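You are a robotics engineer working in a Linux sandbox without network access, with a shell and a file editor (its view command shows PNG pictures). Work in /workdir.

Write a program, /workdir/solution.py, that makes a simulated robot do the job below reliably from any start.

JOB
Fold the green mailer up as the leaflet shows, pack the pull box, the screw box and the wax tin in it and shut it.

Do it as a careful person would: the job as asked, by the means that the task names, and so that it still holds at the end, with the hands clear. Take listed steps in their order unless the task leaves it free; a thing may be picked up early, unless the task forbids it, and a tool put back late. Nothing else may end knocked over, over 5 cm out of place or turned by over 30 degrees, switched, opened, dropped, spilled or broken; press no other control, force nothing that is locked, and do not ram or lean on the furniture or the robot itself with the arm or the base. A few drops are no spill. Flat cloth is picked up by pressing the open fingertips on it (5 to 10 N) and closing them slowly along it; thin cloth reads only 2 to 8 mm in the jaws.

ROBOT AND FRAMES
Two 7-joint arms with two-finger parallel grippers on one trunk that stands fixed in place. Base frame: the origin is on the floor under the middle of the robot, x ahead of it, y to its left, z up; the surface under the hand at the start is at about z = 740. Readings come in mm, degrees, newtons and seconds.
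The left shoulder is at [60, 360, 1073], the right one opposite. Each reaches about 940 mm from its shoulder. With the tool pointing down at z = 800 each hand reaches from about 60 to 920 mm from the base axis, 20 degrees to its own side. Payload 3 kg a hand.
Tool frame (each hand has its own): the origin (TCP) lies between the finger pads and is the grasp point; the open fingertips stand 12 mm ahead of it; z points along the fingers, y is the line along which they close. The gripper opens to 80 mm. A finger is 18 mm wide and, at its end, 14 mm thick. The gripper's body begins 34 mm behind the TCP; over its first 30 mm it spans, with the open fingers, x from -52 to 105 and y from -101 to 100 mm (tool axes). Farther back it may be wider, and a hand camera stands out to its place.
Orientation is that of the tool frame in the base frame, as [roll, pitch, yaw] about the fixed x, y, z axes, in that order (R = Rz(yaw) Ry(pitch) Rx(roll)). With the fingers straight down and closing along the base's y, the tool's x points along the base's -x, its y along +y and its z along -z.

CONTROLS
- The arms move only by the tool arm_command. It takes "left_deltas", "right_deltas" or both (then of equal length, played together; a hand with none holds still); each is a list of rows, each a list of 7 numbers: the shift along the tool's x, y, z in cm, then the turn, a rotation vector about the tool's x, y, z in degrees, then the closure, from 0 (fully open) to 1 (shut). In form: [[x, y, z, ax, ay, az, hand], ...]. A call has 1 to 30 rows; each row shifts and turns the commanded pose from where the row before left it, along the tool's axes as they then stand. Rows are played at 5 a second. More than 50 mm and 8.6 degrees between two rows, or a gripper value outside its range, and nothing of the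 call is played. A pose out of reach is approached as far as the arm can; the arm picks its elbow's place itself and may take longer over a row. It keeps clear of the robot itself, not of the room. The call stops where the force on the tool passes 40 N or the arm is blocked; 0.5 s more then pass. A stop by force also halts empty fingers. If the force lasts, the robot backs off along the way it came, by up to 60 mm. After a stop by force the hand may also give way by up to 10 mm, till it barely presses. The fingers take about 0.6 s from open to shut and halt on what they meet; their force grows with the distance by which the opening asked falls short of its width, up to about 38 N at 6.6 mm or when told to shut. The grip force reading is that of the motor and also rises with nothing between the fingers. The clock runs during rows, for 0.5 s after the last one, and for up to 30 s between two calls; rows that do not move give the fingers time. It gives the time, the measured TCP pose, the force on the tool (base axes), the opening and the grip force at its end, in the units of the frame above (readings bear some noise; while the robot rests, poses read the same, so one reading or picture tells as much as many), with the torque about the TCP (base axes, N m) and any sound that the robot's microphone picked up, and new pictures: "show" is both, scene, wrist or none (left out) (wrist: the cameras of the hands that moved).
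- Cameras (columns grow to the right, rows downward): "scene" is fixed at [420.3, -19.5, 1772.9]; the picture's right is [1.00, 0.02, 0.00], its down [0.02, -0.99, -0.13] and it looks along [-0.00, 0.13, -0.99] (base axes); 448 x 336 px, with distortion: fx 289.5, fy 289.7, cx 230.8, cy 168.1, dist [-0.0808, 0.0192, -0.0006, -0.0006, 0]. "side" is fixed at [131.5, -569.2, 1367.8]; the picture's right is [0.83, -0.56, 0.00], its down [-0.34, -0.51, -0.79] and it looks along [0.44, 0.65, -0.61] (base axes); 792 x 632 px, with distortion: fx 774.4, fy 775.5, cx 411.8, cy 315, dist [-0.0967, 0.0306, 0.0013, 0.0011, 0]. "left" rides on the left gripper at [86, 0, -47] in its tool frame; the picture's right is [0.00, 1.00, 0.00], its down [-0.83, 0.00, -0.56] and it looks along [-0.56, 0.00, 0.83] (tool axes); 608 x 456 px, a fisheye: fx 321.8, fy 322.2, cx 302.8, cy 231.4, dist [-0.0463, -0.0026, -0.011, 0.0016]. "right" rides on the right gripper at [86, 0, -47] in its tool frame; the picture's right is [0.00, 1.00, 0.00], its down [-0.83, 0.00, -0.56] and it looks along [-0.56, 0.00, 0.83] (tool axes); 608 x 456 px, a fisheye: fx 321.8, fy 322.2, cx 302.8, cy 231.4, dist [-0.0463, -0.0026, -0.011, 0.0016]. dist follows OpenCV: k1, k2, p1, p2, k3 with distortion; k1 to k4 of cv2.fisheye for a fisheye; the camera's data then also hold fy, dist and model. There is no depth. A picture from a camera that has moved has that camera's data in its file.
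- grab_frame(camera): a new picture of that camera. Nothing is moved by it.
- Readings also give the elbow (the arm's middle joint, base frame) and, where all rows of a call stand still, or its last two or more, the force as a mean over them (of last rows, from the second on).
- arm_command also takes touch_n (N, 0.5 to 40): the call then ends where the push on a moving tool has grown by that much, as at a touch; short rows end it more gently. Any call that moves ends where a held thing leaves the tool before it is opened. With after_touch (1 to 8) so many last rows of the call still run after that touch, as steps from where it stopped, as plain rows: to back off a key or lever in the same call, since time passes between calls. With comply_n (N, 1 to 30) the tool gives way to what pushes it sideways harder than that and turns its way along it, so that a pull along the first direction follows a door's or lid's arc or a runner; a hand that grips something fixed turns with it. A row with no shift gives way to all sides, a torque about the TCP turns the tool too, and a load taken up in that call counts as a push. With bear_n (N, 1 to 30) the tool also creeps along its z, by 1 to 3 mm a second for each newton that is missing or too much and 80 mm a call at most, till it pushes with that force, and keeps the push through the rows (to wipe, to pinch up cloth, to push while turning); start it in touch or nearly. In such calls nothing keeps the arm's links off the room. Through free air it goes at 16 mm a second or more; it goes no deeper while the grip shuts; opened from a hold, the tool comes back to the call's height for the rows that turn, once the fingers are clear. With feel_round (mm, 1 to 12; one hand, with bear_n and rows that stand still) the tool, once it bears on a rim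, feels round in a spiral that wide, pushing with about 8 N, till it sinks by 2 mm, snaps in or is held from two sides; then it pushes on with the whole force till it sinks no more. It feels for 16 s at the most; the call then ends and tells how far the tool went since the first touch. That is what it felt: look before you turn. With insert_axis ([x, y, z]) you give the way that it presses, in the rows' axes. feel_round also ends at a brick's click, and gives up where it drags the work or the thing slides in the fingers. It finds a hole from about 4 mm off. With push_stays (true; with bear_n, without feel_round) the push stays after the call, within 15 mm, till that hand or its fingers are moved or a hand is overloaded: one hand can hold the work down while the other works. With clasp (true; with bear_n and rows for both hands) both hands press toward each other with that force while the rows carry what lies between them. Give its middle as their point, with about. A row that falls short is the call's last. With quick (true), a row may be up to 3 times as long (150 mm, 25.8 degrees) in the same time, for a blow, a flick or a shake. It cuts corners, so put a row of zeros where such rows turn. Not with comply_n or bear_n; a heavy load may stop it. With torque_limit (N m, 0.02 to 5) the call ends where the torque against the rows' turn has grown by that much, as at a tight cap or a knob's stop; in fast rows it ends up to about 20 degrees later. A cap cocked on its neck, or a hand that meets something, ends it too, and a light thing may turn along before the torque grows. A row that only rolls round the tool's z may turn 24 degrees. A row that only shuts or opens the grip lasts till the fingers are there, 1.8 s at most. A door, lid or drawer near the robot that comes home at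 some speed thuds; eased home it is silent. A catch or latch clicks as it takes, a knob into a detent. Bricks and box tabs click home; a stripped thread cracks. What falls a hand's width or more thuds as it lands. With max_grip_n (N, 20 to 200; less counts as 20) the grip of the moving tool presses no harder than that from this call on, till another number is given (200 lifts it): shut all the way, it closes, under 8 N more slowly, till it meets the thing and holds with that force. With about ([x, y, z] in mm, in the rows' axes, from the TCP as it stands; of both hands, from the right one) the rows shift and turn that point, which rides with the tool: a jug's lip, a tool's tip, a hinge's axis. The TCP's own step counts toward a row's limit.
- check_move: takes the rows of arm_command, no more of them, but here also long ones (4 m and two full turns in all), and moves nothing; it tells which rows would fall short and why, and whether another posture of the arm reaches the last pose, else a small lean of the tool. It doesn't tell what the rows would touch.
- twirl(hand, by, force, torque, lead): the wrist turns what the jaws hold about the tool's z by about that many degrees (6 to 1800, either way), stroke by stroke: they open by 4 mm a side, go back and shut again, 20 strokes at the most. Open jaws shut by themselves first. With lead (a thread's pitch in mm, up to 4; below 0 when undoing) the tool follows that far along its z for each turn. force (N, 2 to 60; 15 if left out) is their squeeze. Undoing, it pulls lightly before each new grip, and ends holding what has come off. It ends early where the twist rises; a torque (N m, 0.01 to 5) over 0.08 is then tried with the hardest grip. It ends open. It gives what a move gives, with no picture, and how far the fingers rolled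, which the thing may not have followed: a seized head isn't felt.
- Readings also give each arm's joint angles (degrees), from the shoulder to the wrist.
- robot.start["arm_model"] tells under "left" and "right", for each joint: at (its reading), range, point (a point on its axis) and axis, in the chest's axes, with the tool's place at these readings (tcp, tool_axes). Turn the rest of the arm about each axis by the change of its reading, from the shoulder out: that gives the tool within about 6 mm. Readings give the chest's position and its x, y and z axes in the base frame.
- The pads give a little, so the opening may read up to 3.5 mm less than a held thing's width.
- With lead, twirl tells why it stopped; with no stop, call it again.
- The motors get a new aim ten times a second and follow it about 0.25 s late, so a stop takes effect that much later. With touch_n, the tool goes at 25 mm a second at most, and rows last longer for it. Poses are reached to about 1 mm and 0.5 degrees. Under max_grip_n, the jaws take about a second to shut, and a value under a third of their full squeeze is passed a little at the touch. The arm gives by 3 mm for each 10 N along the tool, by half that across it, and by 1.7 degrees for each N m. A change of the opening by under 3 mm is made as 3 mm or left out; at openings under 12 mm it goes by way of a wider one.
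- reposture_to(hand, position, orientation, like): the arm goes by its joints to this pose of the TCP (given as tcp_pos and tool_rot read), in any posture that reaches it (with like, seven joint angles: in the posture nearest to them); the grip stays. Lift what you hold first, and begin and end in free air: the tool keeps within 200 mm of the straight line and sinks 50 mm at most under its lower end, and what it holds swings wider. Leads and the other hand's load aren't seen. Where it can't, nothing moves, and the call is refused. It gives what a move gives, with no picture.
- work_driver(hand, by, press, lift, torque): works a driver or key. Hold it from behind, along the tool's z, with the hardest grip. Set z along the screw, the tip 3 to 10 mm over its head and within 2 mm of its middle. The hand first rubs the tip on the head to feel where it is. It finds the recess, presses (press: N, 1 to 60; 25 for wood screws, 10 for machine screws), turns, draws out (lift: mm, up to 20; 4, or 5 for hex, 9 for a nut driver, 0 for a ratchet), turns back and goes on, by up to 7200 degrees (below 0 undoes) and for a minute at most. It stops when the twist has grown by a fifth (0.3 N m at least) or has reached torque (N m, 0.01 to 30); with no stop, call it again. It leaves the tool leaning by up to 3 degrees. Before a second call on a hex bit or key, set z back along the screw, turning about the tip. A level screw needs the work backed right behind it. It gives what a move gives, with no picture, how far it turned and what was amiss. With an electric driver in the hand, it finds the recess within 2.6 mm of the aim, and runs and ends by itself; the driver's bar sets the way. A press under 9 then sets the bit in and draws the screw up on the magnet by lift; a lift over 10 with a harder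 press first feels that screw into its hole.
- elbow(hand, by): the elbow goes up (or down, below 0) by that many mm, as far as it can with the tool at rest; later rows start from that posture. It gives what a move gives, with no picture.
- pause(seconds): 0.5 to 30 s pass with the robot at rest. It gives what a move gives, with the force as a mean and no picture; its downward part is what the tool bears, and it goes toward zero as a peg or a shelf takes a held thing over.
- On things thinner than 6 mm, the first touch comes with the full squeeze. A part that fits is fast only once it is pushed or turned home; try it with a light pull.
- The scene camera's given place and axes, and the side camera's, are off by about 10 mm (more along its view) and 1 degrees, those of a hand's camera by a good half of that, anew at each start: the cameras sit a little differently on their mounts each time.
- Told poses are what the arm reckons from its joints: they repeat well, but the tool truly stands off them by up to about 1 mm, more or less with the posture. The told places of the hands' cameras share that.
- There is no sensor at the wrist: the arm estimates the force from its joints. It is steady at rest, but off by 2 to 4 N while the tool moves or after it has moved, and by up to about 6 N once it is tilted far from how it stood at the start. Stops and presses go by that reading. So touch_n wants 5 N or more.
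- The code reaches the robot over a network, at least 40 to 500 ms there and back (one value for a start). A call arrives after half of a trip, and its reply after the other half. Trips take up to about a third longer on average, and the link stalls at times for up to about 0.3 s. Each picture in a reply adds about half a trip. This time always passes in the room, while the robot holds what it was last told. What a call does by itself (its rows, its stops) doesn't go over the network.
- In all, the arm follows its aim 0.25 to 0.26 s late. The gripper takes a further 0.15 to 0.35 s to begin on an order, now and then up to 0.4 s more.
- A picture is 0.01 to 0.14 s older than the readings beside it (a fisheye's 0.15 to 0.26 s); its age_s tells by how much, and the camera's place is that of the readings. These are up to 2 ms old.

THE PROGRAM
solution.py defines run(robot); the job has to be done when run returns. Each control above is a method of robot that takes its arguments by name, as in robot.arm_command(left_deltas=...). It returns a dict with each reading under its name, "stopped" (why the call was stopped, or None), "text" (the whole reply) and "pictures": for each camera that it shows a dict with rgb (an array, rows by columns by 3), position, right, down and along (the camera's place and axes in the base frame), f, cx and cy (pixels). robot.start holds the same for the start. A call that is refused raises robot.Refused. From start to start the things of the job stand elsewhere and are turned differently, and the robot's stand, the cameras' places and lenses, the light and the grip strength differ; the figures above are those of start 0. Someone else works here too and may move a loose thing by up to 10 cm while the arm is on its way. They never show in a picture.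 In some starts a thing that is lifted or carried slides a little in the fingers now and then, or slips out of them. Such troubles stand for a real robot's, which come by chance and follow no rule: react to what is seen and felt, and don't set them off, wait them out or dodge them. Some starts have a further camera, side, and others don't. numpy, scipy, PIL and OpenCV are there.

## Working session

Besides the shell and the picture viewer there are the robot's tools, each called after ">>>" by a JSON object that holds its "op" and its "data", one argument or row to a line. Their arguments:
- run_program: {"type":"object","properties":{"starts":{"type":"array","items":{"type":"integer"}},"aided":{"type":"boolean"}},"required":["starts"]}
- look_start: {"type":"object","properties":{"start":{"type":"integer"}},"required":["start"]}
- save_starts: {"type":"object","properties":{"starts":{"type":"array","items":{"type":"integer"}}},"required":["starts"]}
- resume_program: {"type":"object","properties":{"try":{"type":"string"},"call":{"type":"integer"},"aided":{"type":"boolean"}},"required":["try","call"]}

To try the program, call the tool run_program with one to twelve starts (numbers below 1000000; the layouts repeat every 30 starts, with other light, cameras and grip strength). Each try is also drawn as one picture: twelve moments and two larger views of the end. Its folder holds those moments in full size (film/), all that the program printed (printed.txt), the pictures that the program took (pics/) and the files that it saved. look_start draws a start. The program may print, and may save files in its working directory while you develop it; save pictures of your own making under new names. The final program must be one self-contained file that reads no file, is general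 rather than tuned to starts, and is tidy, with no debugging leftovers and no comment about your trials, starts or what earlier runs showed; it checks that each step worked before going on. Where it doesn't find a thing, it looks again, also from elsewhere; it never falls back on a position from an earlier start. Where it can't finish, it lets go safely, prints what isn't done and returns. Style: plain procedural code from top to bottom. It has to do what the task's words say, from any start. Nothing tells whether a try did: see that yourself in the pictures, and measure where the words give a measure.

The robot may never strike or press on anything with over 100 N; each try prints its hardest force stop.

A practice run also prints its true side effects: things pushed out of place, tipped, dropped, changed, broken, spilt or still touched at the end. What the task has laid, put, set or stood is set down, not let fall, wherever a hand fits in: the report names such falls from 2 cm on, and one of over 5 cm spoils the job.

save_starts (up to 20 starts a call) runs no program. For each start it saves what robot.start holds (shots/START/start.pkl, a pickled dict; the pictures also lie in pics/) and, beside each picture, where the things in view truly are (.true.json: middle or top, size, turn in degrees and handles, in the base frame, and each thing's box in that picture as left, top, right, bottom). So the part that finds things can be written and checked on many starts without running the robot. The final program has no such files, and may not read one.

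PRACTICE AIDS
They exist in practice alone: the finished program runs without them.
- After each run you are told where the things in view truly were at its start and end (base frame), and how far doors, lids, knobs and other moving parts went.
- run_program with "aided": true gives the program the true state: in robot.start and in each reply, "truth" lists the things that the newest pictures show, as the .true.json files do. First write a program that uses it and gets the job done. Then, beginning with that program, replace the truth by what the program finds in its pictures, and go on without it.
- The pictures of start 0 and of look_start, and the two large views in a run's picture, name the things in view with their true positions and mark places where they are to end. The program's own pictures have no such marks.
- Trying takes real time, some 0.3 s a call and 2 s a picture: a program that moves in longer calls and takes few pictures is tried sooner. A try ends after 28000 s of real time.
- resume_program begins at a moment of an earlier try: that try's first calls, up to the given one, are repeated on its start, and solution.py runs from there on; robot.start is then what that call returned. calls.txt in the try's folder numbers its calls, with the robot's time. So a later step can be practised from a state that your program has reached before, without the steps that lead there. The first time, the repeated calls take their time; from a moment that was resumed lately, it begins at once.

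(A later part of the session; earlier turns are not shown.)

```bash
cd /workdir; cat src/1_base.py src/2_vision.py
```

```text
"""Folds the green mailer, packs the pull box, the screw box and the wax tin in it and shuts it.

Lengths are in mm and angles in degrees. Most places are given in the mailer's frame: u runs from the middle
of its floor toward the lid, v to the left and w up from the table. A side is +1 (left) or -1 (right).
Creases spring back by about half, so each is bent well past its final angle and held there for a while.
"""
import re

import cv2
import numpy as np
from scipy.spatial.transform import Rotation

TABLE = 740.0
HANDS = ('left', 'right')
SIDE = {'left': 1, 'right': -1}
OTHER = {'left': 'right', 'right': 'left'}
ELBOW_UP = (10, 0, 0, 135, 0, 45, 10)
ELBOW_OUT = (-65, 58, 110, 160, -60, 65, 0)  # keeps the wrist off its joints' ends while the fingers point ahead
UP, ACROSS = np.array([0., 0., 1.]), np.array([0., 1., 0.])
DWELL = 20
THINGS = {'pull box': (110, 48, 27), 'screw box': (56, 36, 17), 'wax tin': (49, 49, 18)}

# What is known: the last readings, each hand's aim, the scene's model and the things' places.
S = {}


class Setback(Exception):
    """A step did not go as planned."""


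def require(condition, problem):
    if not condition:
        raise Setback(problem)


# ---------------------------------------------------------------- geometry

def sind(angle):
    return np.sin(np.radians(angle))


def cosd(angle):
    return np.cos(np.radians(angle))


def wrap(angle, period=360):
    return (angle + period / 2) % period - period / 2


def rot(axis, angle):
    return cv2.Rodrigues(np.asarray(axis, float) * np.radians(angle))[0]


def axes(z, x):
    return np.column_stack([x, np.cross(z, x), z])


def downward(heading, pitch=0, roll=0):
    """Fingers down with the camera toward the heading; the tips then swing toward the tool's x and y."""
    return axes(-UP, [cosd(heading), sind(heading), 0]) @ rot([0, 1, 0], pitch) @ rot([1, 0, 0], -roll)


def astride(angle, side):
    """Fingers astride a panel that has risen by this angle from lying toward the front."""
    return axes([cosd(angle), 0, -sind(angle)], [0, side, 0])


def from_side(side, lean, roll):
    """The wrist leans out to a side; the camera is on top at roll 0 and in front at roll 90."""
    top = np.array([0, -side * cosd(lean), sind(lean)])
    return axes([0, -side * sind(lean), -cosd(lean)], cosd(roll) * top - [sind(roll), 0, 0])


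def put(point, R, local=(0, 0, 12), opening=None):
    """The waypoint that brings a point of the tool to a place."""
    return np.asarray(point, float) - R @ local, R, opening


def touch(point, normal, R, local=(0, 0, 12), half=(9, 14), opening=None):
    """The waypoint at which a fingertip of this half size just meets a panel through the point."""
    slant = np.abs(R.T @ normal)
    return put(np.add(point, np.multiply(normal, 1.5 + slant[:2] @ half)), R, local, opening)


# ---------------------------------------------------------------- motion

def measured(hand):
    reading = S['reading']
    return np.array(reading[hand + '_tcp_pos']), Rotation.from_euler('xyz', reading[hand + '_tool_rot'], True).as_matrix()


def width(hand):
    return S['reading'][hand + '_width']


def note(reading):
    S['reading'], S['views'] = reading, None
    S['clicks'] += sum(line.count('click') for line in reading['text'].splitlines() if line.startswith('heard'))


def rest(seconds):
    note(S['robot'].pause(seconds=seconds))


def subdivide(paths, step, turn):
    """Cuts the hands' waypoints (place, axes, opening; None keeps one) into poses one row apart."""
    poses = {hand: [S['aim'][hand]] for hand in paths}
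    for waypoints in zip(*paths.values()):
        legs, count = {}, 1
        for hand, waypoint in zip(paths, waypoints):
            last = poses[hand][-1]
            p, R, opening = (old if new is None else new for old, new in zip(last, waypoint))
            shift, spin = p - last[0], Rotation.from_matrix(last[1].T @ R).as_rotvec(True)
            count = int(max(count, np.ceil(np.linalg.norm(shift) / step - 1e-6), np.ceil(np.linalg.norm(spin) / turn - 1e-6)))
            legs[hand] = last[0], last[1], shift, spin, opening
        for hand, (p, R, shift, spin, opening) in legs.items():
            poses[hand] += [(p + shift * k / count, R @ rot(spin, k / count), opening) for k in range(1, count + 1)]
    return poses


def row(before, after):
    shift = before[1].T @ (after[0] - before[0]) / 10
    spin = Rotation.from_matrix(before[1].T @ after[1]).as_rotvec(True)
    return [float(value) for value in (*shift, *spin, 1 - after[2] / 80)]


def play(paths, step=35, turn=8, **limits):
    """Moves the hands together through waypoints in the base frame; an open hand may lose touch on the way."""
    poses = subdivide(paths, step, turn)
    for first in range(0, len(next(iter(poses.values()))) - 1, 30):
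        parts = {hand: path[first:first + 31] for hand, path in poses.items()}
        note(S['robot'].arm_command(**{hand + '_deltas': list(map(row, part, part[1:])) for hand, part in parts.items()}, **limits))
        stop = S['reading']['stopped'] or ('out of reach' if 'out of reach' in S['reading']['text'] else None)
        for hand, part in parts.items():
            give = 4 + 0.35 * np.linalg.norm(S['reading'][hand + '_force'])
            astray = np.linalg.norm(measured(hand)[0] - part[-1][0]) > give
            S['aim'][hand] = (*measured(hand), part[-1][2]) if stop or astray else part[-1]
        if stop:
            require('held thing left' in stop and all(S['aim'][hand][2] for hand in HANDS if hand in stop), stop)
            done = first + int(re.search(r'\d+', stop).group())
            return play({hand: path[done:] for hand, path in poses.items()}, step, turn, **limits)


def mailer_frame():
    model = S['model']
    return np.array([model['x'], model['y'], TABLE]), rot(UP, model['yaw'])


def to_base(waypoint):
    (origin, turn), (p, R, opening) = mailer_frame(), waypoint
    return None if p is None else origin + turn @ p, None if R is None else turn @ R, opening


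def aim(hand):
    """The hand's commanded place and axes in the mailer's frame."""
    (origin, turn), (p, R, _) = mailer_frame(), S['aim'][hand]
    return turn.T @ (p - origin), turn.T @ R


def lag(hand):
    """How far the hand stands off its commanded place, in the mailer's frame."""
    return mailer_frame()[1].T @ (measured(hand)[0] - S['aim'][hand][0])


def go_both(paths, **pace):
    play({hand: [to_base(waypoint) for waypoint in path] for hand, path in paths.items()}, **pace)


def go(hand, *waypoints, **pace):
    """Moves one hand through waypoints in the mailer's frame."""
    go_both({hand: waypoints}, **pace)


def shift(hand, *offsets, **pace):
    """Moves one hand through places counted from where it is, in the mailer's axes."""
    go(hand, *[(aim(hand)[0] + offset, None, None) for offset in offsets], **pace)


def grip(hand, opening):
    play({hand: [(None, None, opening)]})


def swing(hand, waypoint, posture=ELBOW_UP):
    """Takes an empty hand by its joints to a high waypoint in the base frame."""
    p, R, opening = waypoint
    if np.linalg.norm(S['aim'][hand][0] - p) > 0.1 or not np.allclose(S['aim'][hand][1], R, atol=1e-3):
        orientation = Rotation.from_matrix(R).as_euler('xyz', True).tolist()
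        note(S['robot'].reposture_to(hand=hand, position=list(map(float, p)), orientation=orientation, like=list(posture)))
        S['aim'][hand] = (*measured(hand), S['aim'][hand][2]) if S['reading']['stopped'] else (np.array(p, float), R, S['aim'][hand][2])
        require(not S['reading']['stopped'], S['reading']['stopped'])
    if opening != S['aim'][hand][2]:
        grip(hand, opening)


def rise(hand, height=280):
    """Lifts a hand straight up; if a joint's end holds it a little short, that is high enough."""
    p = S['aim'][hand][0]
    if p[2] < TABLE + height - 1:
        try:
            play({hand: [(np.array([p[0], p[1], TABLE + height]), None, None)]})
        except Setback as problem:
            require(not S['reading']['stopped'] and measured(hand)[0][2] > TABLE + 160, problem)


def ready(hand, place, R, opening, posture=ELBOW_UP):
    """Lifts an empty hand and sets it at a high place in the mailer's frame."""
    rise(hand, min(place[2], 250))
    swing(hand, to_base((place, R, opening)), posture)


def inner_first(hands):
    """The order in which hands go out to their sides: one that reaches across comes first."""
    return sorted(hands, key=lambda hand: SIDE[hand] * S['aim'][hand][0][1])


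def make_way(hand):
    """Parks an empty hand far out on its side, unless it is there already."""
    if SIDE[hand] * S['aim'][hand][0][1] < 370 or S['aim'][hand][0][2] < TABLE + 250:
        rise(hand)
        swing(hand, (np.array([500, 380 * SIDE[hand], TABLE + 310]), downward(90 * SIDE[hand]), 80))


def withdraw():
    """Sets down what is held, lets go and backs both hands out to their sides, well above the table."""
    rest(1)
    for hand in HANDS:
        if S['aim'][hand][2] == 0 and width(hand) > 25:
            try:
                play({hand: [(np.append(S['aim'][hand][0][:2], TABLE + 14), None, None)]}, step=5, touch_n=7)
            except (Setback, S['robot'].Refused):
                pass
        opening = min(80, width(hand) + 12)
        S['aim'][hand] = (*S['aim'][hand][:2], opening)
        p, R, _ = S['aim'][hand]
        for waypoint in [(p, R, opening), (p - 50 * R[:, 2], R, opening)] if p[2] < TABLE + 260 else []:
            try:
                play({hand: [waypoint]}, step=10)
            except (Setback, S['robot'].Refused) as problem:
                print(f'The {hand} hand could not back out: {problem}')
    for hand in inner_first(HANDS):
        try:
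            make_way(hand)
        except (Setback, S['robot'].Refused) as problem:
            print(f'The {hand} hand could not leave: {problem}')


# ---------------------------------------------------------------- the mailer's shape

def rim(corners):
    """Points along a closed outline, about 6 mm apart."""
    corners = np.array(corners, float)
    return np.vstack([np.linspace(a, b, int(np.linalg.norm(b - a) // 6) + 1, endpoint=False)
                      for a, b in zip(corners, np.roll(corners, -1, 0))])


def blank_panels():
    """Each panel's parent, a point of its hinge, its direction from there and its outline in the flat blank."""
    def both_halves(half):
        return rim(half + [(u, -v) for u, v in reversed(half)])

    panels = {
        'floor': (None, (56.5, 0), (-1, 0), both_halves([(-56.5, 93.5), (56.5, 93.5)])),
        'front': ('floor', (-56.5, 0), (-1, 0), both_halves([(-105, 3), (-109, 8), (-114.5, 10), (-114.5, 90.5), (-56.5, 90.5)])),
        'back': ('floor', (56.5, 0), (1, 0), both_halves([(56.5, 90.5), (115.5, 90.5)])),
        'lid': ('back', (115.5, 0), (1, 0), both_halves([(115.5, 82), (225, 82)])),
        'flap': ('lid', (225, 0), (1, 0), both_halves([(225, 78), (258, 78), (268, 75), (275, 68), (278, 58)]))}
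    side_panels = {
        'front ear': ('front', 90, [(-112.5, 90), (-110.5, 116), (-97, 142), (-63, 142), (-59.5, 138), (-59.5, 90)]),
        'back ear': ('back', 90, [(59.5, 90), (59.5, 138), (63, 142), (98, 142), (112, 116), (113.5, 90)]),
        'wing': ('lid', 82, [(119, 82), (121, 92), (127, 103), (137, 113), (150, 123), (165, 132), (202, 132), (218, 82)]),
        'outer wall': ('floor', 93.5, [(-58, 93.5), (-58, 153), (58, 153), (58, 93.5)]),
        'wall top': ('outer wall', 153, [(-54.5, 153), (-54.5, 160), (54.5, 160), (54.5, 153)]),
        'inner wall': ('wall top', 160, [(-54.3, 160), (-51, 216), (51, 216), (54.3, 160)])}
    for hand, side in SIDE.items():
        for name, (parent, v, corners) in side_panels.items():
            parent = parent if parent in panels else f'{hand} {parent}'
            panels[f'{hand} {name}'] = parent, (0, side * v), (0, side), rim(corners) * [1, side]
    return panels


PANELS = blank_panels()


def faces(model, eye):
    """The outline of each panel's face that is turned to the eye, in the base frame."""
    placed = {None: (rot(UP, model['yaw']), np.array([model['x'], model['y'], TABLE + 1.5]))}
    outlines = []
    for name, (parent, hinge, outward, points) in PANELS.items():
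        R, origin = placed[parent]
        fold, hinge = rot([outward[1], -outward[0], 0], model[name]), np.array([*hinge, 0])
        R, origin = placed[name] = R @ fold, origin + R @ (hinge - fold @ hinge)
        outlines.append(origin + points @ R[:, :2].T + 1.5 * np.sign((eye - origin) @ R[:, 2]) * R[:, 2])
    return outlines


# ---------------------------------------------------------------- pictures

def make_view(hand, picture):
    """Adds to a picture its brightness and two tints, which shadows hardly change; the table's wood reads zero."""
    rgb = cv2.GaussianBlur(picture['rgb'].astype(np.float32), (0, 0), 0.7) + 4
    logs = np.log(rgb)
    tone = np.dstack([logs[..., 1], logs[..., 1] - logs[..., 0], logs[..., 1] - logs[..., 2]])
    wood = (tone[..., 1] < 0) & (tone[..., 2] - tone[..., 1] > 0.45)
    require(wood.sum() > 2000, 'the table is not in view')
    level = np.median(tone[wood], axis=0)
    tone -= level
    rows, columns = np.indices(wood.shape)
    valid = np.hypot(columns - picture['cx'], rows - picture['cy']) < 0.94 * picture['f']
    vote = valid * ((tone[..., 1] > 0.5) * 1.0 - ((tone[..., 1] < 0.12) & (tone[..., 2] > -0.25)))
    return dict(picture, hand=hand, position=np.array(picture['position'], float),
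                axes=np.column_stack([picture[axis] for axis in ('right', 'down', 'along')]),
                tone=tone * valid[..., None], vote=vote.astype(np.float32),
                green=rgb[..., 1] - rgb[..., 0] * np.exp(level[1]))


def photograph(*hands):
    rest(0.5)
    return [make_view(hand, S['robot'].grab_frame(camera=hand)['pictures'][hand]) for hand in hands]


def project(view, points, model):
    """Where points lie in a fisheye picture, allowing for how the camera truly sits on its mount."""
    mount = [model[view['hand'], k] for k in range(6)]
    local = ((points - view['position']) @ view['axes'] - mount[:3]) @ rot(mount[3:], 1)
    radius = np.hypot(local[..., 0], local[..., 1]) + 1e-9
    angle = np.arctan2(radius, local[..., 2])
    bend = np.polyval([*view['dist'][3::-1], 1], np.minimum(angle, 1.3) ** 2)
    return local[..., :2] * (angle * bend / radius)[..., None] * [view['f'], view['fy']] + [view['cx'], view['cy']]


def sample(image, pixels):
    return cv2.remap(image, pixels.astype(np.float32), None, cv2.INTER_LINEAR)


def top_view(view, layer, xs, ys, height=0):
    """A layer of a picture as it lies on a level plane; rows follow ys and columns follow xs."""
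    points = np.dstack([*np.meshgrid(xs, ys), np.full((len(ys), len(xs)), TABLE + height)])
    return sample(view[layer], project(view, points, S['model']))


# ---------------------------------------------------------------- fitting the mailer to pictures

SPLITS = np.cumsum([len(panel[3]) for panel in PANELS.values()])[:-1]
NEXT = np.concatenate([np.roll(part, -1) for part in np.split(np.arange(sum(len(p[3]) for p in PANELS.values())), SPLITS)])


def outline_pixels(view, model):
    return project(view, np.vstack(faces(model, view['position'])), model)


def silhouette(view, pixels):
    mask = np.zeros(view['vote'].shape, np.uint8)
    for outline in np.split(np.int32(pixels * 16), SPLITS):
        cv2.fillPoly(mask, [outline], 1, shift=4)
    return mask


def overlap(views, model):
    """Green pixels less wooden pixels within the model's silhouette."""
    return sum(float(view['vote'][silhouette(view, outline_pixels(view, model)) > 0].sum()) for view in views)


def climb(views, model, spread, scales=(2, 1, 0.5, 0.25)):
    """Roughly fits the model's free values, given with their spreads, by trying steps that shrink."""
    def merit(trial):
        return overlap(views, trial) - 20 * sum(((trial[key] - model[key]) / spread[key]) ** 2 for key in spread)

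    best, top = model, merit(model)
    for scale in scales:
        for _ in range(4):
            before = top
            for key in spread:
                for sign in (1, -1):
                    trial = {**best, key: best[key] + sign * scale * spread[key]}
                    score = merit(trial)
                    if score > top:
                        best, top = trial, score
                        break
            if top == before:
                break
    return best


def find_edges(view, model, reach):
    """Pairs points of the model's silhouette with edges between green and wood that lie within reach.

    Returns their numbers, normals and edge positions, and how many points had only green or wood beside them."""
    pixels = outline_pixels(view, model)
    mask = silhouette(view, pixels)
    middle, along = (pixels + pixels[NEXT]) / 2, pixels[NEXT] - pixels
    normal = along[:, ::-1] * [1, -1] / (np.linalg.norm(along, axis=1, keepdims=True) + 1e-9)
    covered = sample(mask, middle[:, None] + normal[:, None] * np.array([-5, -2.5, 2.5, 5])[:, None]).astype(int)
    outward = covered[:, :2].sum(1) - covered[:, 2:].sum(1)
    normal *= np.sign(outward)[:, None]
    steps = np.arange(-reach - 3, reach + 3.1, 0.5)
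    line = middle[:, None] + normal[:, None] * steps[:, None]
    vote, green = sample(view['vote'], line), sample(view['green'], line)
    centre = len(steps) // 2
    clear = (np.abs(outward) == 2) & (np.abs(vote[:, [centre - 6, centre + 6]]).min(1) > 0.5)
    is_edge = (vote[:, :-12] > 0.5) & (vote[:, 12:] < -0.5)
    strength = is_edge * (green[:, 4:-8] - green[:, 8:-4]) * np.exp(-(steps[6:-6] / reach) ** 2)
    index = np.flatnonzero((np.abs(outward) == 2) & (strength.max(1) > 0))
    start = strength[index].argmax(1)
    profile = green[index[:, None], start[:, None] + np.arange(13)]
    inner, outer = profile[:, :2].mean(1), profile[:, -2:].mean(1)
    share = (profile[:, 2:-2].mean(1) - outer) / np.maximum(inner - outer, 1)
    offset = steps[start + 6] + 4.5 * (np.clip(share, 0, 1) - 0.5)
    return index, normal[index], middle[index] + normal[index] * offset[:, None], clear.sum()


def refine(views, model, spread, expected=None, reaches=(12, 8, 5, 3, 3)):
    """Fits the model's free values to the edges; also returns the share of edges that agree in the worst view."""
    keys, sigma = list(spread), np.array(list(spread.values()), float)
    prior = np.array([(expected or model)[key] for key in keys])
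    for reach in reaches:
        edges = [find_edges(view, model, reach) for view in views]

        def misses(trial):
            result = []
            for view, (index, normal, target, _) in zip(views, edges):
                pixels = outline_pixels(view, trial)
                result.append((((pixels[index] + pixels[NEXT[index]]) / 2 - target) * normal).sum(1))
            return result

        miss = np.concatenate(misses(model))
        slope = np.column_stack([(np.concatenate(misses({**model, key: model[key] + 0.01})) - miss) / 0.01 for key in keys])
        values, change = np.array([model[key] for key in keys]), np.zeros(len(keys))
        for _ in range(4):
            weighted = slope.T / (1 + ((miss + slope @ change) / (reach / 4)) ** 2)
            change = -np.linalg.solve(weighted @ slope + np.diag(sigma ** -2), weighted @ miss + (values - prior) / sigma ** 2)
        model = {**model, **dict(zip(keys, values + change))}
    return model, min((np.abs(miss) < 2).sum() / max(edge[3], 30) for miss, edge in zip(misses(model), edges))


def fit(views):
    """Updates the mailer's place and its loose panels from pictures; tells whether they agree with it."""
    expected = S['model']
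    loose = dict.fromkeys(S['loose'], 8)
    for pose in ({'x': 5, 'y': 5, 'yaw': 3}, {'x': 30, 'y': 30, 'yaw': 10}):
        model = climb(views, expected, pose) if pose['x'] > 5 else expected
        model = climb(views, model, {'x': 5, 'y': 5, 'yaw': 3, **loose})
        model, agreement = refine(views, model, {**pose, **loose}, expected)
        if agreement > 0.7:
            S['model'] = model
            return True
    return False


def stand_by(hand, u=0, v=170, w=280):
    """Sets an empty hand above its side of the mailer, looking across it."""
    place = np.array([max(S['model']['x'] + u, 400), S['model']['y'] + v * SIDE[hand], TABLE + w])
    rise(hand, min(w, 250))
    swing(hand, (place, downward(90 * SIDE[hand]), 80))


def look(*hands):
    """Finds the mailer anew with these free hands (both, if none is named), from elsewhere if need be."""
    hands = hands or HANDS
    if S['views']:
        return S['views']
    for place in ((0, 170, 280), (-40, 230, 320), (40, 140, 330)):
        for hand in inner_first(hands):
            stand_by(hand, *place)
        views = photograph(*hands)
        if fit(views):
            S['views'] = views
            return views
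    raise Setback('the mailer does not look as it should')


def expect(loose=None, **angles):
    """Notes the angles at which panels should now stand, and whether they are free to stand elsewhere."""
    for name, angle in angles.items():
        name = name.replace('_', ' ')
        S['model'][name] = angle
        S['loose'] = [panel for panel in S['loose'] if panel != name] + [name] * (loose is not False)


# ---------------------------------------------------------------- finding the things to pack

def drawing(name, scale):
    """A thing's top with its print and a margin of table, in the tones of make_view."""
    length, breadth, _ = THINGS[name]
    x, y = np.meshgrid(*(np.arange(-(size // 2 + 5) // scale * scale, size / 2 + 5 + scale / 2, scale) for size in (length, breadth)))
    x, y = x - x.mean(), y - y.mean()

    def patch(left, right, top, bottom):
        return np.minimum.reduce([x - left, right - x, y - top, bottom - y])

    face = patch(-length / 2, length / 2, -breadth / 2, breadth / 2)
    layers = {
        'pull box': [(face, (0.55, 0.1, -0.16)), (patch(-4, 48, -11, -4), (0.1, 0.09, -0.16)), (patch(-4, 48, 5, 11), (0.35, 0.1, -0.16)),
                     (np.minimum(10.4 - y, 21 * (1 - np.hypot((x + 30) / 19, (y - 10.4) / 24.4))), (-0.1, -0.39, 0.11))],
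        'screw box': [(face, (0.8, 0.24, -0.45)), (patch(-22, 22, -7.5, -0.5), (0.35, 0.24, -0.45)),
                      (patch(-16, 16, 5.5, 12), (0.55, 0.24, -0.45)), (patch(-28, 28, -18, -14), (-0.2, 0.7, -0.9))],
        'wax tin': [(24.5 - np.hypot(x, y), (0.15, 0.15, -0.2)), (22 - np.hypot(x, y), (-0.45, 1.2, -0.35)),
                    (patch(-16, 16, -8, -2), (0.05, 0.5, -0.15)), (patch(-14, 14, 4, 9.5), (-0.15, 0.7, -0.2))]}
    image = np.zeros((*x.shape, 3))
    for depth, tone in layers[name]:
        image += np.clip(depth / (scale + 1) + 0.5, 0, 1)[..., None] * (tone - image)
    return image.astype(np.float32)


def without_shadows(tone, scale):
    """Keeps the tints but only the fine detail of the brightness."""
    light = tone[..., 0] - cv2.GaussianBlur(tone[..., 0], (0, 0), 8 / scale, borderType=cv2.BORDER_REPLICATE)
    return np.dstack([light / 2, tone[..., 1:]])


def match(view, name, centre, radius, yaws, scale):
    """The best likeness of a thing near a place: its score and its x, y and yaw."""
    template = without_shadows(drawing(name, scale), scale)
    energy = ((template - template.mean((0, 1))) ** 2).sum()
    half = int((radius + THINGS[name][0] * 0.6 + 8) / scale)
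    steps = scale * np.arange(-half, half + 1)
    image = without_shadows(top_view(view, 'tone', centre[0] + steps, centre[1] - steps, THINGS[name][2]), scale)
    best = 0, None
    for yaw in yaws:
        turned = cv2.warpAffine(image, cv2.getRotationMatrix2D((half, half), -float(yaw), 1), image.shape[:2])
        contrast = cv2.matchTemplate(turned, template, cv2.TM_CCOEFF) / energy
        score = cv2.matchTemplate(turned, template, cv2.TM_CCOEFF_NORMED) * np.clip(contrast / 0.6, 0, 1)
        along, across = np.meshgrid(*(scale * (np.arange(n) - (n - 1) / 2) for n in score.shape[::-1]))
        peak = np.unravel_index(np.argmax(score * (np.hypot(along, across) <= radius)), score.shape)
        if score[peak] > best[0]:
            place = np.add(centre[:2], rot(UP, yaw)[:2, :2] @ [along[peak], -across[peak]])
            best = score[peak], np.array([*place, yaw])
    return best


def spot(views, name, centre=None, radius=330):
    """The x, y and yaw of a thing within a radius of a place (else of where each view looks), or None."""
    best = 0.58, None
    for view in views:
        middle = (560, 0.6 * view['position'][1]) if centre is None else centre
        _, rough = match(view, name, middle, radius, range(0, 360, 12), 3 if centre is None else 2)
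        if rough is not None:
            found = match(view, name, rough, 6, rough[2] + np.arange(-9, 9.1, 1), 1)
            best = max(best, found, key=lambda pair: pair[0])
    return best[1]
```

```bash
cd /workdir; cat src/3_prepare.py src/4_tray.py
```

```text
# ---------------------------------------------------------------- surveying the table

MAP_X, MAP_Y = np.arange(100, 1100, 5), np.arange(-700, 701, 5)


def overview(x=500):
    """Pictures of the whole table from both hands, each from far out and from near the middle."""
    views = []
    for y in (430, 170):
        for hand, side in SIDE.items():
            rise(hand, 310)
            swing(hand, (np.array([x, y * side, TABLE + 310]), downward(90 * side), 80))
        views += photograph(*HANDS)
    return views


def find_blank(views):
    """A rough model of the flat blank, set on the largest green patch."""
    green = np.max([top_view(view, 'vote', MAP_X, MAP_Y) for view in views], axis=0) > 0.5
    count, _, stats, centres = cv2.connectedComponentsWithStats(cv2.morphologyEx(np.uint8(green), cv2.MORPH_OPEN, np.ones((3, 3))))
    require(count > 1, 'no green blank is in view')
    centre = centres[1 + stats[1:, cv2.CC_STAT_AREA].argmax()] * 5 + [MAP_X[0], MAP_Y[0]]
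    trials = [{**S['model'], 'x': centre[0] - 62 * cosd(yaw), 'y': centre[1] - 62 * sind(yaw), 'yaw': yaw} for yaw in range(-180, 180, 10)]
    trials.sort(key=lambda trial: -overlap(views, trial))
    return max((climb(views, trial, {'x': 20, 'y': 20, 'yaw': 4}) for trial in trials[:4]), key=lambda trial: overlap(views, trial))


def calibrate(views):
    """Finds the blank's place together with how each camera sits, from pictures with different headings."""
    x, y = S['model']['x'], S['model']['y']
    views = list(views)
    for hand, side in SIDE.items():
        above = S['aim'][hand]
        for place, heading in (([x + 60, y + 110 * side, TABLE + 200], 60), ([max(x - 10, 410), y + 20 * side, TABLE + 200], 180)):
            play({OTHER[hand]: [(np.array([500, y - 330 * side, TABLE + 310]), None, None)]})
            swing(hand, (np.array(place), downward(heading * side), 80))
            views += photograph(hand)
        rise(hand, 310)
        swing(hand, above)
    mounts = {(hand, k): 4 if k < 3 else 0.6 for hand in HANDS for k in range(6)}
    model, agreement = refine(views, S['model'], {'x': 30, 'y': 30, 'yaw': 10, **mounts}, reaches=(24, 24, 16, 8, 5, 3, 3))
    require(agreement > 0.8, 'the pictures of the blank disagree')
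    S['model'] = model


def near_edge(views):
    """The x of the table's edge: the last step from dark to light before the blank that runs all the way across."""
    light = np.ma.masked_equal(np.vstack([top_view(view, 'tone', MAP_X, np.arange(-400, 401, 10))[..., 0] for view in views]), 0)
    steps = np.ma.median(light[:, 3:] - light[:, :-3], axis=0).filled(0)
    found = MAP_X[:-3][(steps > 0.25) & (MAP_X[:-3] < S['model']['x'] - 60)]
    return found.max() if len(found) else np.vstack(faces(S['model'], UP))[:, 0].min()


def map_table(views):
    """Notes where the table is bare, and where the mailer has room between its edge and the leaflet's stand."""
    edge = near_edge(views)
    bare = np.uint8(np.min([top_view(view, 'vote', MAP_X, MAP_Y) for view in views], axis=0) < -0.5)
    for outline in faces(S['model'], UP):
        cv2.fillPoly(bare, [np.int32((outline[:, :2] - [MAP_X[0], MAP_Y[0]]) / 5 + 0.5)], 1)
    S['table'] = cv2.morphologyEx(bare, cv2.MORPH_CLOSE, np.ones((15, 15))) * (MAP_X > edge)
    middle = S['table'][np.abs(MAP_Y) <= 300]
    behind = (MAP_X > S['model']['x'] + 100) & (middle.min(0) == 0)
    stand = MAP_X[behind.argmax()] if behind.any() else MAP_X[-1]
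    S['work'] = max(edge + 80, min(450, stand - 270))
    S['flat'] = max(edge + 30, min(450, stand - 295))
    S['crease'] = max(edge - 25, min(420, stand - 325))
    S['stand'] = stand


def survey():
    """Finds the blank, the bare table and the things; each new attempt looks from another place."""
    for hand in HANDS:
        rise(hand, 310)
    play({hand: [(np.array([500, 300 * side, TABLE + 330]), None, None)] for hand, side in SIDE.items()})
    views = overview((500, 440, 560)[S['attempt']])
    S['model'] = find_blank(views[2:])
    calibrate(views[2:])
    map_table(views)
    for name in THINGS:
        S['things'][name] = spot(views, name)


# ---------------------------------------------------------------- handling the things

def thing_outline(name):
    (x, y, yaw), (length, breadth, height) = S['things'][name], THINGS[name]
    if name == 'wax tin':
        points = length / 2 * np.column_stack([cosd(np.arange(0, 360, 15)), sind(np.arange(0, 360, 15))])
    else:
        points = rim(np.array([(-1, -1), (1, -1), (1, 1), (-1, 1)]) * [length / 2, breadth / 2])
    return np.column_stack([points @ rot(UP, yaw)[:2, :2].T + [x, y], np.full(len(points), TABLE + height)])


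def obstacles(name):
    """Points of the mailer, of the other things and of the stand's foot."""
    stand = [(S['stand'] + 0.3 * w, y, TABLE + w) for y in range(-300, 301, 15) for w in (30, 100, 250)]
    others = [thing_outline(other) for other, place in S['things'].items() if other != name and place is not None]
    return np.vstack([*faces(S['model'], UP), stand, *others])


def room_to_grasp(name, heading, span):
    """How near the open hand comes to anything else on its way down over a thing."""
    opening = min(80, span + 26)
    parts = [((-9, 9), (opening / 2, opening / 2 + 22), 4), ((-9, 9), (-opening / 2 - 22, -opening / 2), 4),
             ((-21, 21), (-101, 101), 45), ((-52, 113), (-17, 17), 55)]
    local = (obstacles(name) - [*S['things'][name][:2], TABLE]) @ rot(UP, heading)
    room = np.inf
    for xs, ys, height in parts:
        points = local[local[:, 2] > height, :2]
        gap = np.abs(points - [np.mean(xs), np.mean(ys)]) - [np.ptp(xs) / 2, np.ptp(ys) / 2]
        room = min(room, gap.max(1).min(initial=np.inf))
    return room


def choose_grasp(name, hand, spans):
    """The heading with most room among those that close the fingers on one of these spans of the thing."""
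    yaw, (length, breadth, _) = S['things'][name][2], THINGS[name]
    if name == 'wax tin':
        options = [(heading, length) for heading in range(0, 360, 15)]
    else:
        options = [(yaw + quarter * 90, (breadth, length)[quarter % 2]) for quarter in range(4)]
    options = [(heading, span) for heading, span in options if span in spans]
    return max(options, key=lambda option: min(room_to_grasp(name, *option), 12)
               - abs(wrap(option[0] - 150 * SIDE[hand])) / 60 - 99 * (abs(wrap(option[0] - 120 * SIDE[hand])) > 140))


def locate(name):
    """Where a thing was last seen; for a lost one the whole table is searched, from one place after another."""
    for x in (500, 420, 600):
        if S['things'][name] is None:
            S['things'][name] = spot(overview(x), name)
    require(S['things'][name] is not None, f'the {name} is nowhere to be seen')
    return S['things'][name]


def nearer_hand(name):
    return 'left' if locate(name)[1] > S['model']['y'] else 'right'


def approach(name, spans):
    """Brings the nearer hand close above a thing, looking until it lies where it was last seen."""
    for height in (75, 75, 100, 100, 130, 130):
        place, hand = locate(name), nearer_hand(name)
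        heading, span = choose_grasp(name, hand, spans)
        above = np.array([*place[:2], TABLE + THINGS[name][2] + height]), downward(heading), min(80, span + 26)
        if np.linalg.norm(S['aim'][hand][0] - above[0]) > 30 or (S['aim'][hand][1].T @ above[1]).trace() < 2.8:
            make_way(OTHER[hand])
            rise(hand)
            swing(hand, (np.array([max(place[0], 400), place[1], TABLE + 280]), *above[1:]))
        play({hand: [above]})
        S['things'][name] = seen = spot(photograph(hand), name, place, 130)
        if seen is not None and np.linalg.norm(seen[:2] - place[:2]) < 6:
            turned = 0 if name == 'wax tin' else wrap(seen[2] - place[2], 180)
            if abs(turned) < 8:
                return hand, heading + turned, span
    raise Setback(f'the {name} does not keep its place')


def holds(hand, span):
    return abs(width(hand) + 1 - span) < 4


def pick(name, spans):
    """Takes a thing by its upper part and lifts it just clear of the others."""
    hand, heading, span = approach(name, spans)
    place = np.array([*S['things'][name][:2], TABLE + THINGS[name][2] - 1])
    play({hand: [(place + 30 * UP, downward(heading), None)]}, step=15)
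    play({hand: [(place, None, None)]}, step=5, touch_n=9)
    grip(hand, 0)
    require(holds(hand, span), f'the fingers missed the {name}')
    play({hand: [(place + 25 * UP, None, None)]}, step=8)
    return hand, heading, span


def free_place(name):
    """The nearest bare place for a thing that is out of the way of the folding."""
    side = SIDE[nearer_hand(name)]
    reach = THINGS[name][0] / 2 + 20
    margin = cv2.distanceTransform(S['table'], cv2.DIST_L2, 5) * 5
    others = obstacles(name)[:, :2]
    places = [(x, side * y) for x in range(440, 700, 20) for y in range(440, 541, 20)
              if margin[(side * y - MAP_Y[0]) // 5, (x - MAP_X[0]) // 5] > reach + 10
              and np.linalg.norm(others - (x, side * y), axis=1).min() > reach + 30]
    require(places, f'there is no room for the {name}')
    return np.array(min(places, key=lambda place: abs(place[0] - S['things'][name][0]) + 3 * abs(place[1])))


def set_aside(name):
    """Carries a thing to a free place on its side and turns it so that it is easily taken again."""
    hand, heading, span = pick(name, [span for span in THINGS[name][:2] if span < 70])
    turn = 0 if name == 'wax tin' else wrap(90 * (name == 'screw box') - S['things'][name][2], 180)
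    turn = turn if abs(wrap(heading + turn - 120 * SIDE[hand])) < 140 else 0
    target = np.array([*free_place(name), S['aim'][hand][0][2]])
    play({hand: [(target, downward(heading + turn), None)]}, step=20)
    play({hand: [(target - 24.5 * UP, None, None)]}, step=6)
    grip(hand, min(80, span + 16))
    play({hand: [(target + 50 * UP, None, None)]}, step=15)
    S['things'][name] = spot(photograph(hand), name, target, 130)
    rise(hand)


def clear_space():
    for name in ('wax tin', 'screw box', 'pull box'):
        if abs(locate(name)[1]) < 410:
            set_aside(name)
        require(abs(locate(name)[1]) >= 410, f'the {name} is still in the way')


def square_blank():
    """Sets the fingertips in two opposite inner corners of the flat blank and steers it square before the robot."""
    def corner(hand, gap, w=1.4):
        side = SIDE[hand]
        return put([side * diagonal * (79 + gap), side * (151 + gap), w], downward(90 * side), opening=14)

    def strain(diagonal):
        """How far the arms would have to stretch, fold up or cross for this pair of corners."""
        left, right = (to_base(([side * diagonal * 89, side * 161, 0], None, None))[0][:2] for side in (1, -1))
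        reaches = np.linalg.norm([left - (60, 360), right - (60, -360)], axis=1)
        return np.abs(reaches - 530).max() - 0.3 * (left[1] - right[1])

    for _ in range(5):
        look()
        x, y, yaw = S['model']['x'], S['model']['y'], wrap(S['model']['yaw'])
        if abs(x - S['flat']) < 6 and abs(y) < 10 and abs(yaw) < 3:
            return
        diagonal = min((1, -1), key=strain)
        go_both({hand: [corner(hand, 10, 150), corner(hand, 10, 12)] for hand in HANDS})
        go_both({hand: [corner(hand, 10), corner(hand, 1.5)] for hand in HANDS}, step=2)
        paths = {hand: [] for hand in HANDS}
        for share in np.linspace(0, 1, 13)[1:]:
            S['model'] = {**S['model'], 'x': x + (S['flat'] - x) * share ** (0.7 if x > S['flat'] else 2),
                          'y': y * (1 - share), 'yaw': yaw * (1 - share)}
            for hand in HANDS:
                paths[hand].append(to_base(corner(hand, 1.5)))
        play(paths, step=7, turn=3)
        go_both({hand: [corner(hand, 8, 3), corner(hand, 8, 12)] for hand in HANDS}, step=3)
    raise Setback('the blank does not come to lie square')


# ---------------------------------------------------------------- raising the back and the front wall

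def holds_card(hand, layers=1):
    return abs(width(hand) - 3 * layers) < 1.2 + 0.4 * layers


def pin_back_wall(w, v=-16):
    """Where the left fingertips bear on the flat back wall; the one in line with the right hand bears more."""
    return put([78, v, w], rot([1, 0, 0], 0.8) @ downward(180, 42), (-9, 0, 12), 80)


def lift_front_edge(squeeze):
    """A right finger pad presses on the front edge and lifts it by friction, until it keeps a bend."""
    def pad(angle, depth, dw=0):
        radius, tilt = 171 - depth, 6 * min(angle / 12, 1)
        point = [56.5 - radius * cosd(angle) + tilt * sind(angle), -64, 0.6 + radius * sind(angle) + tilt * cosd(angle) + dw]
        return put(point, astride(87.5, -1), (0, 38, 12), 76)

    go('right', pad(0, -10, 150), pad(0, -10, 10))
    go('right', pad(0, -8, -1.8), pad(0, -4, -1.8), step=1.5)
    before = lag('left')[0] - lag('right')[0]
    go('right', pad(0, 6.3, -1.8), step=1.5)
    felt = lag('left')[0] - lag('right')[0] - before
    depth = 6.3 + np.clip(squeeze - felt, -2.5, 3.5)
    go('right', pad(0, depth, -1.8), step=1.5)
    go('right', *[pad(angle, depth - angle / 60) for angle in range(1, 44, 3)], step=4)
    rest(5)
    go('right', *[pad(angle, depth - angle / 60) for angle in range(40, 27, -3)], pad(20, depth - 3.3), pad(14, depth - 4.3), pad(14, -25), step=6)


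def fork_front_edge():
    """Slips one right finger under the raised front edge, lifts it further and takes hold of it."""
    def fork(angle, radius=159):
        opening = 76 if angle < 30 else 40
        point = [56.5 - radius * cosd(angle), -62, 1.5 + radius * sind(angle)]
        return put(point, astride(np.interp(angle, [5, 20], [55, 47]), -1), (0, opening / 2, 12), opening)

    go('right', fork(12, 205), fork(3, 190), fork(3.4), *map(fork, range(8, 51, 4)), step=10)
    go('right', floor_raised(55), step=10)
    grip('right', 0)


def floor_raised(angle, front=0, dw=0):
    """Where the right hand holds the front wall when the floor stands at an angle and the wall is bent from it."""
    hinge = np.array([56.5 - 113 * cosd(angle), -62, 1.5 + 113 * sind(angle) + dw])
    return hinge + 52 * np.array([-cosd(angle + front), 0, sind(angle + front)]), astride(angle + front, -1), None


def carry_to(x, y=0, hand='right', step=15):
    """Slides the mailer, which this hand holds, until it lies square before the robot at this place."""
    held = aim(hand)
    S['model'] = {**S['model'], 'x': x, 'y': y, 'yaw': 0}
    go(hand, (*held, None), step=step, turn=2)


def take_front_edge():
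    """Gets hold of the front edge of the flat blank with the right hand, while the left one pins the back wall."""
    for squeeze in (6.5, 7.5, 5.5, 6.5):
        look()
        ready('left', [60, 200, 250], *pin_back_wall(0)[1:])
        ready('right', [-170, -140, 250], astride(87.5, -1), 76, ELBOW_OUT)
        go('left', pin_back_wall(120, 60), pin_back_wall(30))
        go('left', pin_back_wall(10), pin_back_wall(-4), step=2)
        if S['model']['back'] < 11:
            lift_front_edge(squeeze)
        else:
            go('right', ([-190, -62, 100], None, None))
        fork_front_edge()
        go('left', pin_back_wall(15), step=3)
        shift('left', [20, 60, 70], [0, 230, 200])
        if holds_card('right'):
            return expect(floor=0, loose=False)
        expect(floor=6, back=6)
        withdraw()
    raise Setback('the front edge does not come up')


def bend_back_wall():
    """Turns the floor over onto the lid by its front edge; laid down again, it leaves the back wall standing."""
    look()
    if S['model']['back'] > 58:
        return
    take_front_edge()
    carry_to(S['crease'])
    pin = downward(270, 42)
    ready('left', [130, 200, 250], pin, 56)
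    go('left', put([186, 45, 100], pin, (-9, 0, 12)), put([186, 45, 10], pin, (-9, 0, 12)))
    go('left', put([186, 45, -1.5], pin, (-9, 0, 12)), step=1.5)
    go('right', *[floor_raised(angle, dw=1.5) for angle in range(62, 103, 5)], step=15)
    shift('left', [0, 0, 16], step=3)
    shift('left', [0, 150, 100], [-80, 300, 230])
    for angle in range(110, 141, 5):
        behind = 0.6 * max(0, angle - 125)
        place = floor_raised(angle, -behind, np.interp(angle, [115, 130], [4, 0]))[0]
        go('right', (place, astride(angle - 1.4 * behind, -1), None), step=15)
    rest(DWELL)
    go('right', *[floor_raised(angle, dw=6) for angle in range(130, 54, -5)], step=15)
    carry_to(S['flat'])
    go('right', *[floor_raised(angle, 55 - angle) for angle in range(50, -1, -5)], step=15)
    carry_to(S['work'])
    go('right', *[floor_raised(0, angle, -1) for angle in (60, 70, 80, 90, 90, 90, 90, 80, 70, 58)], step=5)
    expect(back=69, front=43, lid=0, flap=0)
    grip('right', 44)
    shift('right', [-20, 0, 30], [-30, 0, 100], step=10)
    look()
    require(S['model']['back'] > 58, 'the back wall does not stay up')


def bend_front_wall():
    """The left hand pins the floor while the right fingertips push the front wall far over."""
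    R = downward(180, -28)

    def push(angle):
        return touch([-56.5 - 46 * cosd(angle), -45, 1.5 + 46 * sind(angle)], [-sind(angle), 0, -cosd(angle)], R, opening=50)

    look()
    if S['model']['front'] > 80:
        return
    start = S['model']['front'] - 16
    ready('left', [11, 150, 260], downward(180, 7), 80)
    go('left', ([11, 98, 113], None, None), ([11, 98, 23], None, None))
    go('left', ([11, 98, 9.5], None, None), step=1.5)
    ready('right', [-130, -90, 250], R, 50)
    go('right', ([-150, -45, 100], R, None), ([-150, -45, 60], R, None), push(start))
    go('right', *map(push, np.linspace(start, 120, 10)), step=10)
    go('right', *map(push, (128, 135, 145, 152, 158)), step=4)
    rest(DWELL)
    go('right', *map(push, range(150, 59, -10)), ([-150, -45, 60], R, None), step=10)
    go('right', ([-140, -70, 200], R, None))
    shift('left', [0, 0, 14], step=3)
    shift('left', [0, 0, 90], [-10, 70, 220])
    expect(front=91, left_front_ear=-26, right_front_ear=-26)
    look()
    require(S['model']['front'] > 80, 'the front wall does not stay up')


# ---------------------------------------------------------------- folding the side walls

def take_front_wall(hand, v):
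    """Pinches the front wall, v from its middle on the hand's side, and presses the mailer to the table."""
    side, angle = SIDE[hand], S['model']['front']
    R, place = astride(90, side), np.array([-56.5, v * side, 46.5])
    over = place - [45 * cosd(angle), 0, 0]
    ready(hand, [-90, 170 * side, 260], R, 40)
    go(hand, (over + [-50, 0, 70], R, None), (over + [-10, 0, 50], R, None))
    go(hand, (over + [-4, 0, 0], R, None), step=15)
    go(hand, (place, R, 0))
    rest(0.5)
    require(holds_card(hand), 'the fingers missed the front wall')
    carry_to(S['work'], 0, hand, 4)
    shift(hand, [0, 0, -3.5], step=2)
    expect(front=90, loose=False)


def leave_front_wall(hand):
    shift(hand, [0, 0, 3.5])
    grip(hand, 40)
    shift(hand, [-4, 0, 55], [-50, 0, 70], [-50, 130 * SIDE[hand], 200], step=20)


def fold_ears(hand):
    """Pushes the front ear and then the back ear far in, until they stay across the side."""
    side, finger = SIDE[hand], (0, -25 * SIDE[hand], 12)
    outside, behind, inside = downward(180, 0, -22 * side), downward(180 + 90 * side, 65), downward(180, -26, -15 * side)

    def front(angle):
        point = [-56.5 + 42 * sind(angle), side * (90 + 42 * cosd(angle)), 42]
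        return touch(point, [-cosd(angle), side * sind(angle), 0], outside, finger, (9, 7), 36)

    def back(angle, R):
        point = [56.5 - 44 * sind(angle), side * (90 + 44 * cosd(angle)), 36]
        return touch(point, [cosd(angle), side * sind(angle), 0], R, *((finger, (9, 7)) if R is inside else ()))

    ready(hand, [-20, 220 * side, 250], outside, 36)
    go(hand, put([-105, 135 * side, 90], outside, finger), front(-55))
    go(hand, *map(front, [*range(-45, 91, 15), *range(100, 146, 9)]), step=10)
    rest(DWELL)
    go(hand, *map(front, range(135, 59, -15)), put([-20, 160 * side, 80], outside, finger), step=15)
    expect(**{hand + ' front ear': 86}, loose=False)
    go(hand, put([0, 200 * side, 120], outside, opening=0), put([100, 200 * side, 60], behind),
       put([100, 180 * side, 36], behind), put([100, 133 * side, 36], behind), step=25)
    go(hand, put([60, 133 * side, 36], behind), *[back(angle, behind) for angle in range(20, 91, 10)], step=10)
    go(hand, back(70, behind), back(50, behind), put([40, 170 * side, 45], behind), step=15)
    go(hand, put([0, 220 * side, 120], behind), put([-10, 170 * side, 90], inside, finger, 36), put([35, 148 * side, 36], inside, finger))
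    go(hand, *[back(angle, inside) for angle in [*range(50, 101, 10), *range(110, 147, 9)]], step=10)
    rest(DWELL)
    go(hand, *[back(angle, inside) for angle in range(135, 59, -15)], put([10, 180 * side, 100], inside, finger), step=15)
    expect(**{hand + ' back ear': 83}, loose=False)


def raise_side(hand):
    """The holding hand tips the mailer so that this one gets under the side panel and can push it up."""
    side, holder, low = SIDE[hand], OTHER[hand], from_side(SIDE[hand], 46, 0)
    held, hinge = aim(holder), np.array([56.5, 0, 0])

    def tipped(angle, dw=3):
        return hinge + rot(ACROSS, angle) @ (held[0] + dw * UP - hinge), rot(ACROSS, angle) @ held[1], None

    def under(angle, radius=108, R=low, u=-32):
        return touch([u, side * (93.5 + radius * cosd(angle)), 1.5 + radius * sind(angle)], [0, side * sind(angle), -cosd(angle)], R)

    def on_table(v, w):
        return put([-32, v * side, w], low, (-9, 0, 12))

    ready(hand, [-10, 220 * side, 200], low, 0)
    go_both({hand: [on_table(232, 100), on_table(232, 2)], holder: [tipped(0), tipped(18)]})
    go_both({hand: [on_table(217, 2), on_table(212, 12), under(22, 112), under(30, 110), under(35)],
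             holder: [tipped(18), tipped(18), tipped(12), tipped(0, 5), tipped(0, 1.5)]}, step=5)
    go(hand, *[under(40 + 40 * k, R=from_side(side, 46 - 16 * k, 90 * k), u=-32 + 26 * k) for k in np.linspace(0, 1, 9)], step=10)
    require(holds_card(holder), 'the front wall slipped out')


def push_back_wall(hand):
    """Leaves the front wall and pushes the lid's top forward until the back wall stands square."""
    v, u = 50 * SIDE[hand], 56.5 + 190 * cosd(S['model']['back']) / sind(S['model']['back'])
    shift(hand, [0, 0, 2])
    grip(hand, 60)
    shift(hand, [0, 0, 70], step=10)
    go(hand, ([-20, v, 250], astride(90, SIDE[hand]), None), ([u - 4, v, 250], None, None), ([u - 4, v, 202], None, None))
    go(hand, ([(u + 35) / 2, v, 210], None, None), ([18, v, 212], None, None), step=8)


def latch_side(hand):
    """A pinch brings the inner wall's tabs over the floor's slots, rocking starts them and the palm presses them home."""
    side = SIDE[hand]

    def seat(opening, w, lean=0):
        return [-6, (95 - max(opening, 9) / 2) * side, w], from_side(side, lean, 90), opening

    def palm(w):
        return put([-6, 87 * side, w], from_side(side, -7, 90), (0, 0, -35.4), 32)

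    S['clicks'] = 0
    go(hand, seat(30, 34), step=2)
    for w in (26, 24, 23, 22):
        go(hand, seat(24, 32), *[seat(0, 32)] * 3, step=2)
        go(hand, seat(0, 32, 6), *[seat(0, w, lean) for lean in (6, -8, 6, -8)], seat(0, 31), step=2, turn=3)
        if S['clicks']:
            break
    require(S['clicks'], f'the tabs of the {hand} side wall did not click home')
    grip(hand, 32)
    go(hand, palm(66), palm(55), palm(55), palm(66), seat(32, 34), step=1.5, turn=3)


def roll_side(hand):
    """One finger backs the outer wall while the other rolls the inner wall over it and into the floor's slots."""
    side, holder = SIDE[hand], OTHER[hand]

    def over(angle, lean, opening, spare=0):
        R = from_side(side, lean, 90)
        top = np.array([-6, side * (93.5 - 7 * sind(angle / 2)), 61 + 7 * cosd(angle / 2)])
        along, normal = np.array([0, -side * sind(angle), cosd(angle)]), [0, side * cosd(angle), sind(angle)]
        place = touch(top + 44 * along, normal, R, (0, -side * (opening / 2 + 7), 12), (9, 7))[0]
        gap = side * (place + R @ [0, side * opening / 2, 12])[1] - 95.5 - spare
        if angle > 70 or (angle > 30 and gap < 0):
            place = place + along * gap / sind(angle)
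        return place, R, opening

    go(hand, over(-22, 30, 50), step=3)
    go(hand, *[over(angle, 35, 50, 6) for angle in range(-15, 66, 10)], step=6)
    go(hand, over(72, 35, 50, 5), over(80, 35, 50, 2), over(88, 33, 50), step=4)
    leaning = S['model']['back'] < 86
    if leaning:
        push_back_wall(holder)
    else:
        leave_front_wall(holder)
    go(hand, over(95, 28, 44), over(100, 24, 38), over(110, 16, 38), over(120, 16, 38),
       over(130, 8, 38), over(137, 8, 38), over(144, 3, 38), step=4)
    latch_side(hand)
    shift(hand, [0, 0, 65], [-30, 130 * side, 125])
    if leaning:
        shift(holder, [40, 0, 0], [40, 0, 50], [-20, -120 * side, 70], step=15)
    expect(back=91, **{f'{hand} {panel}': angle for panel, angle in
                       (('front ear', 90), ('back ear', 90), ('outer wall', 90), ('wall top', 90), ('inner wall', 90))}, loose=False)


def fold_side(hand):
    look()
    if S['model'][hand + ' inner wall'] == 90:
        return
    take_front_wall(OTHER[hand], 64)
    look(hand)
    fold_ears(hand)
    raise_side(hand)
    roll_side(hand)
    look()
```

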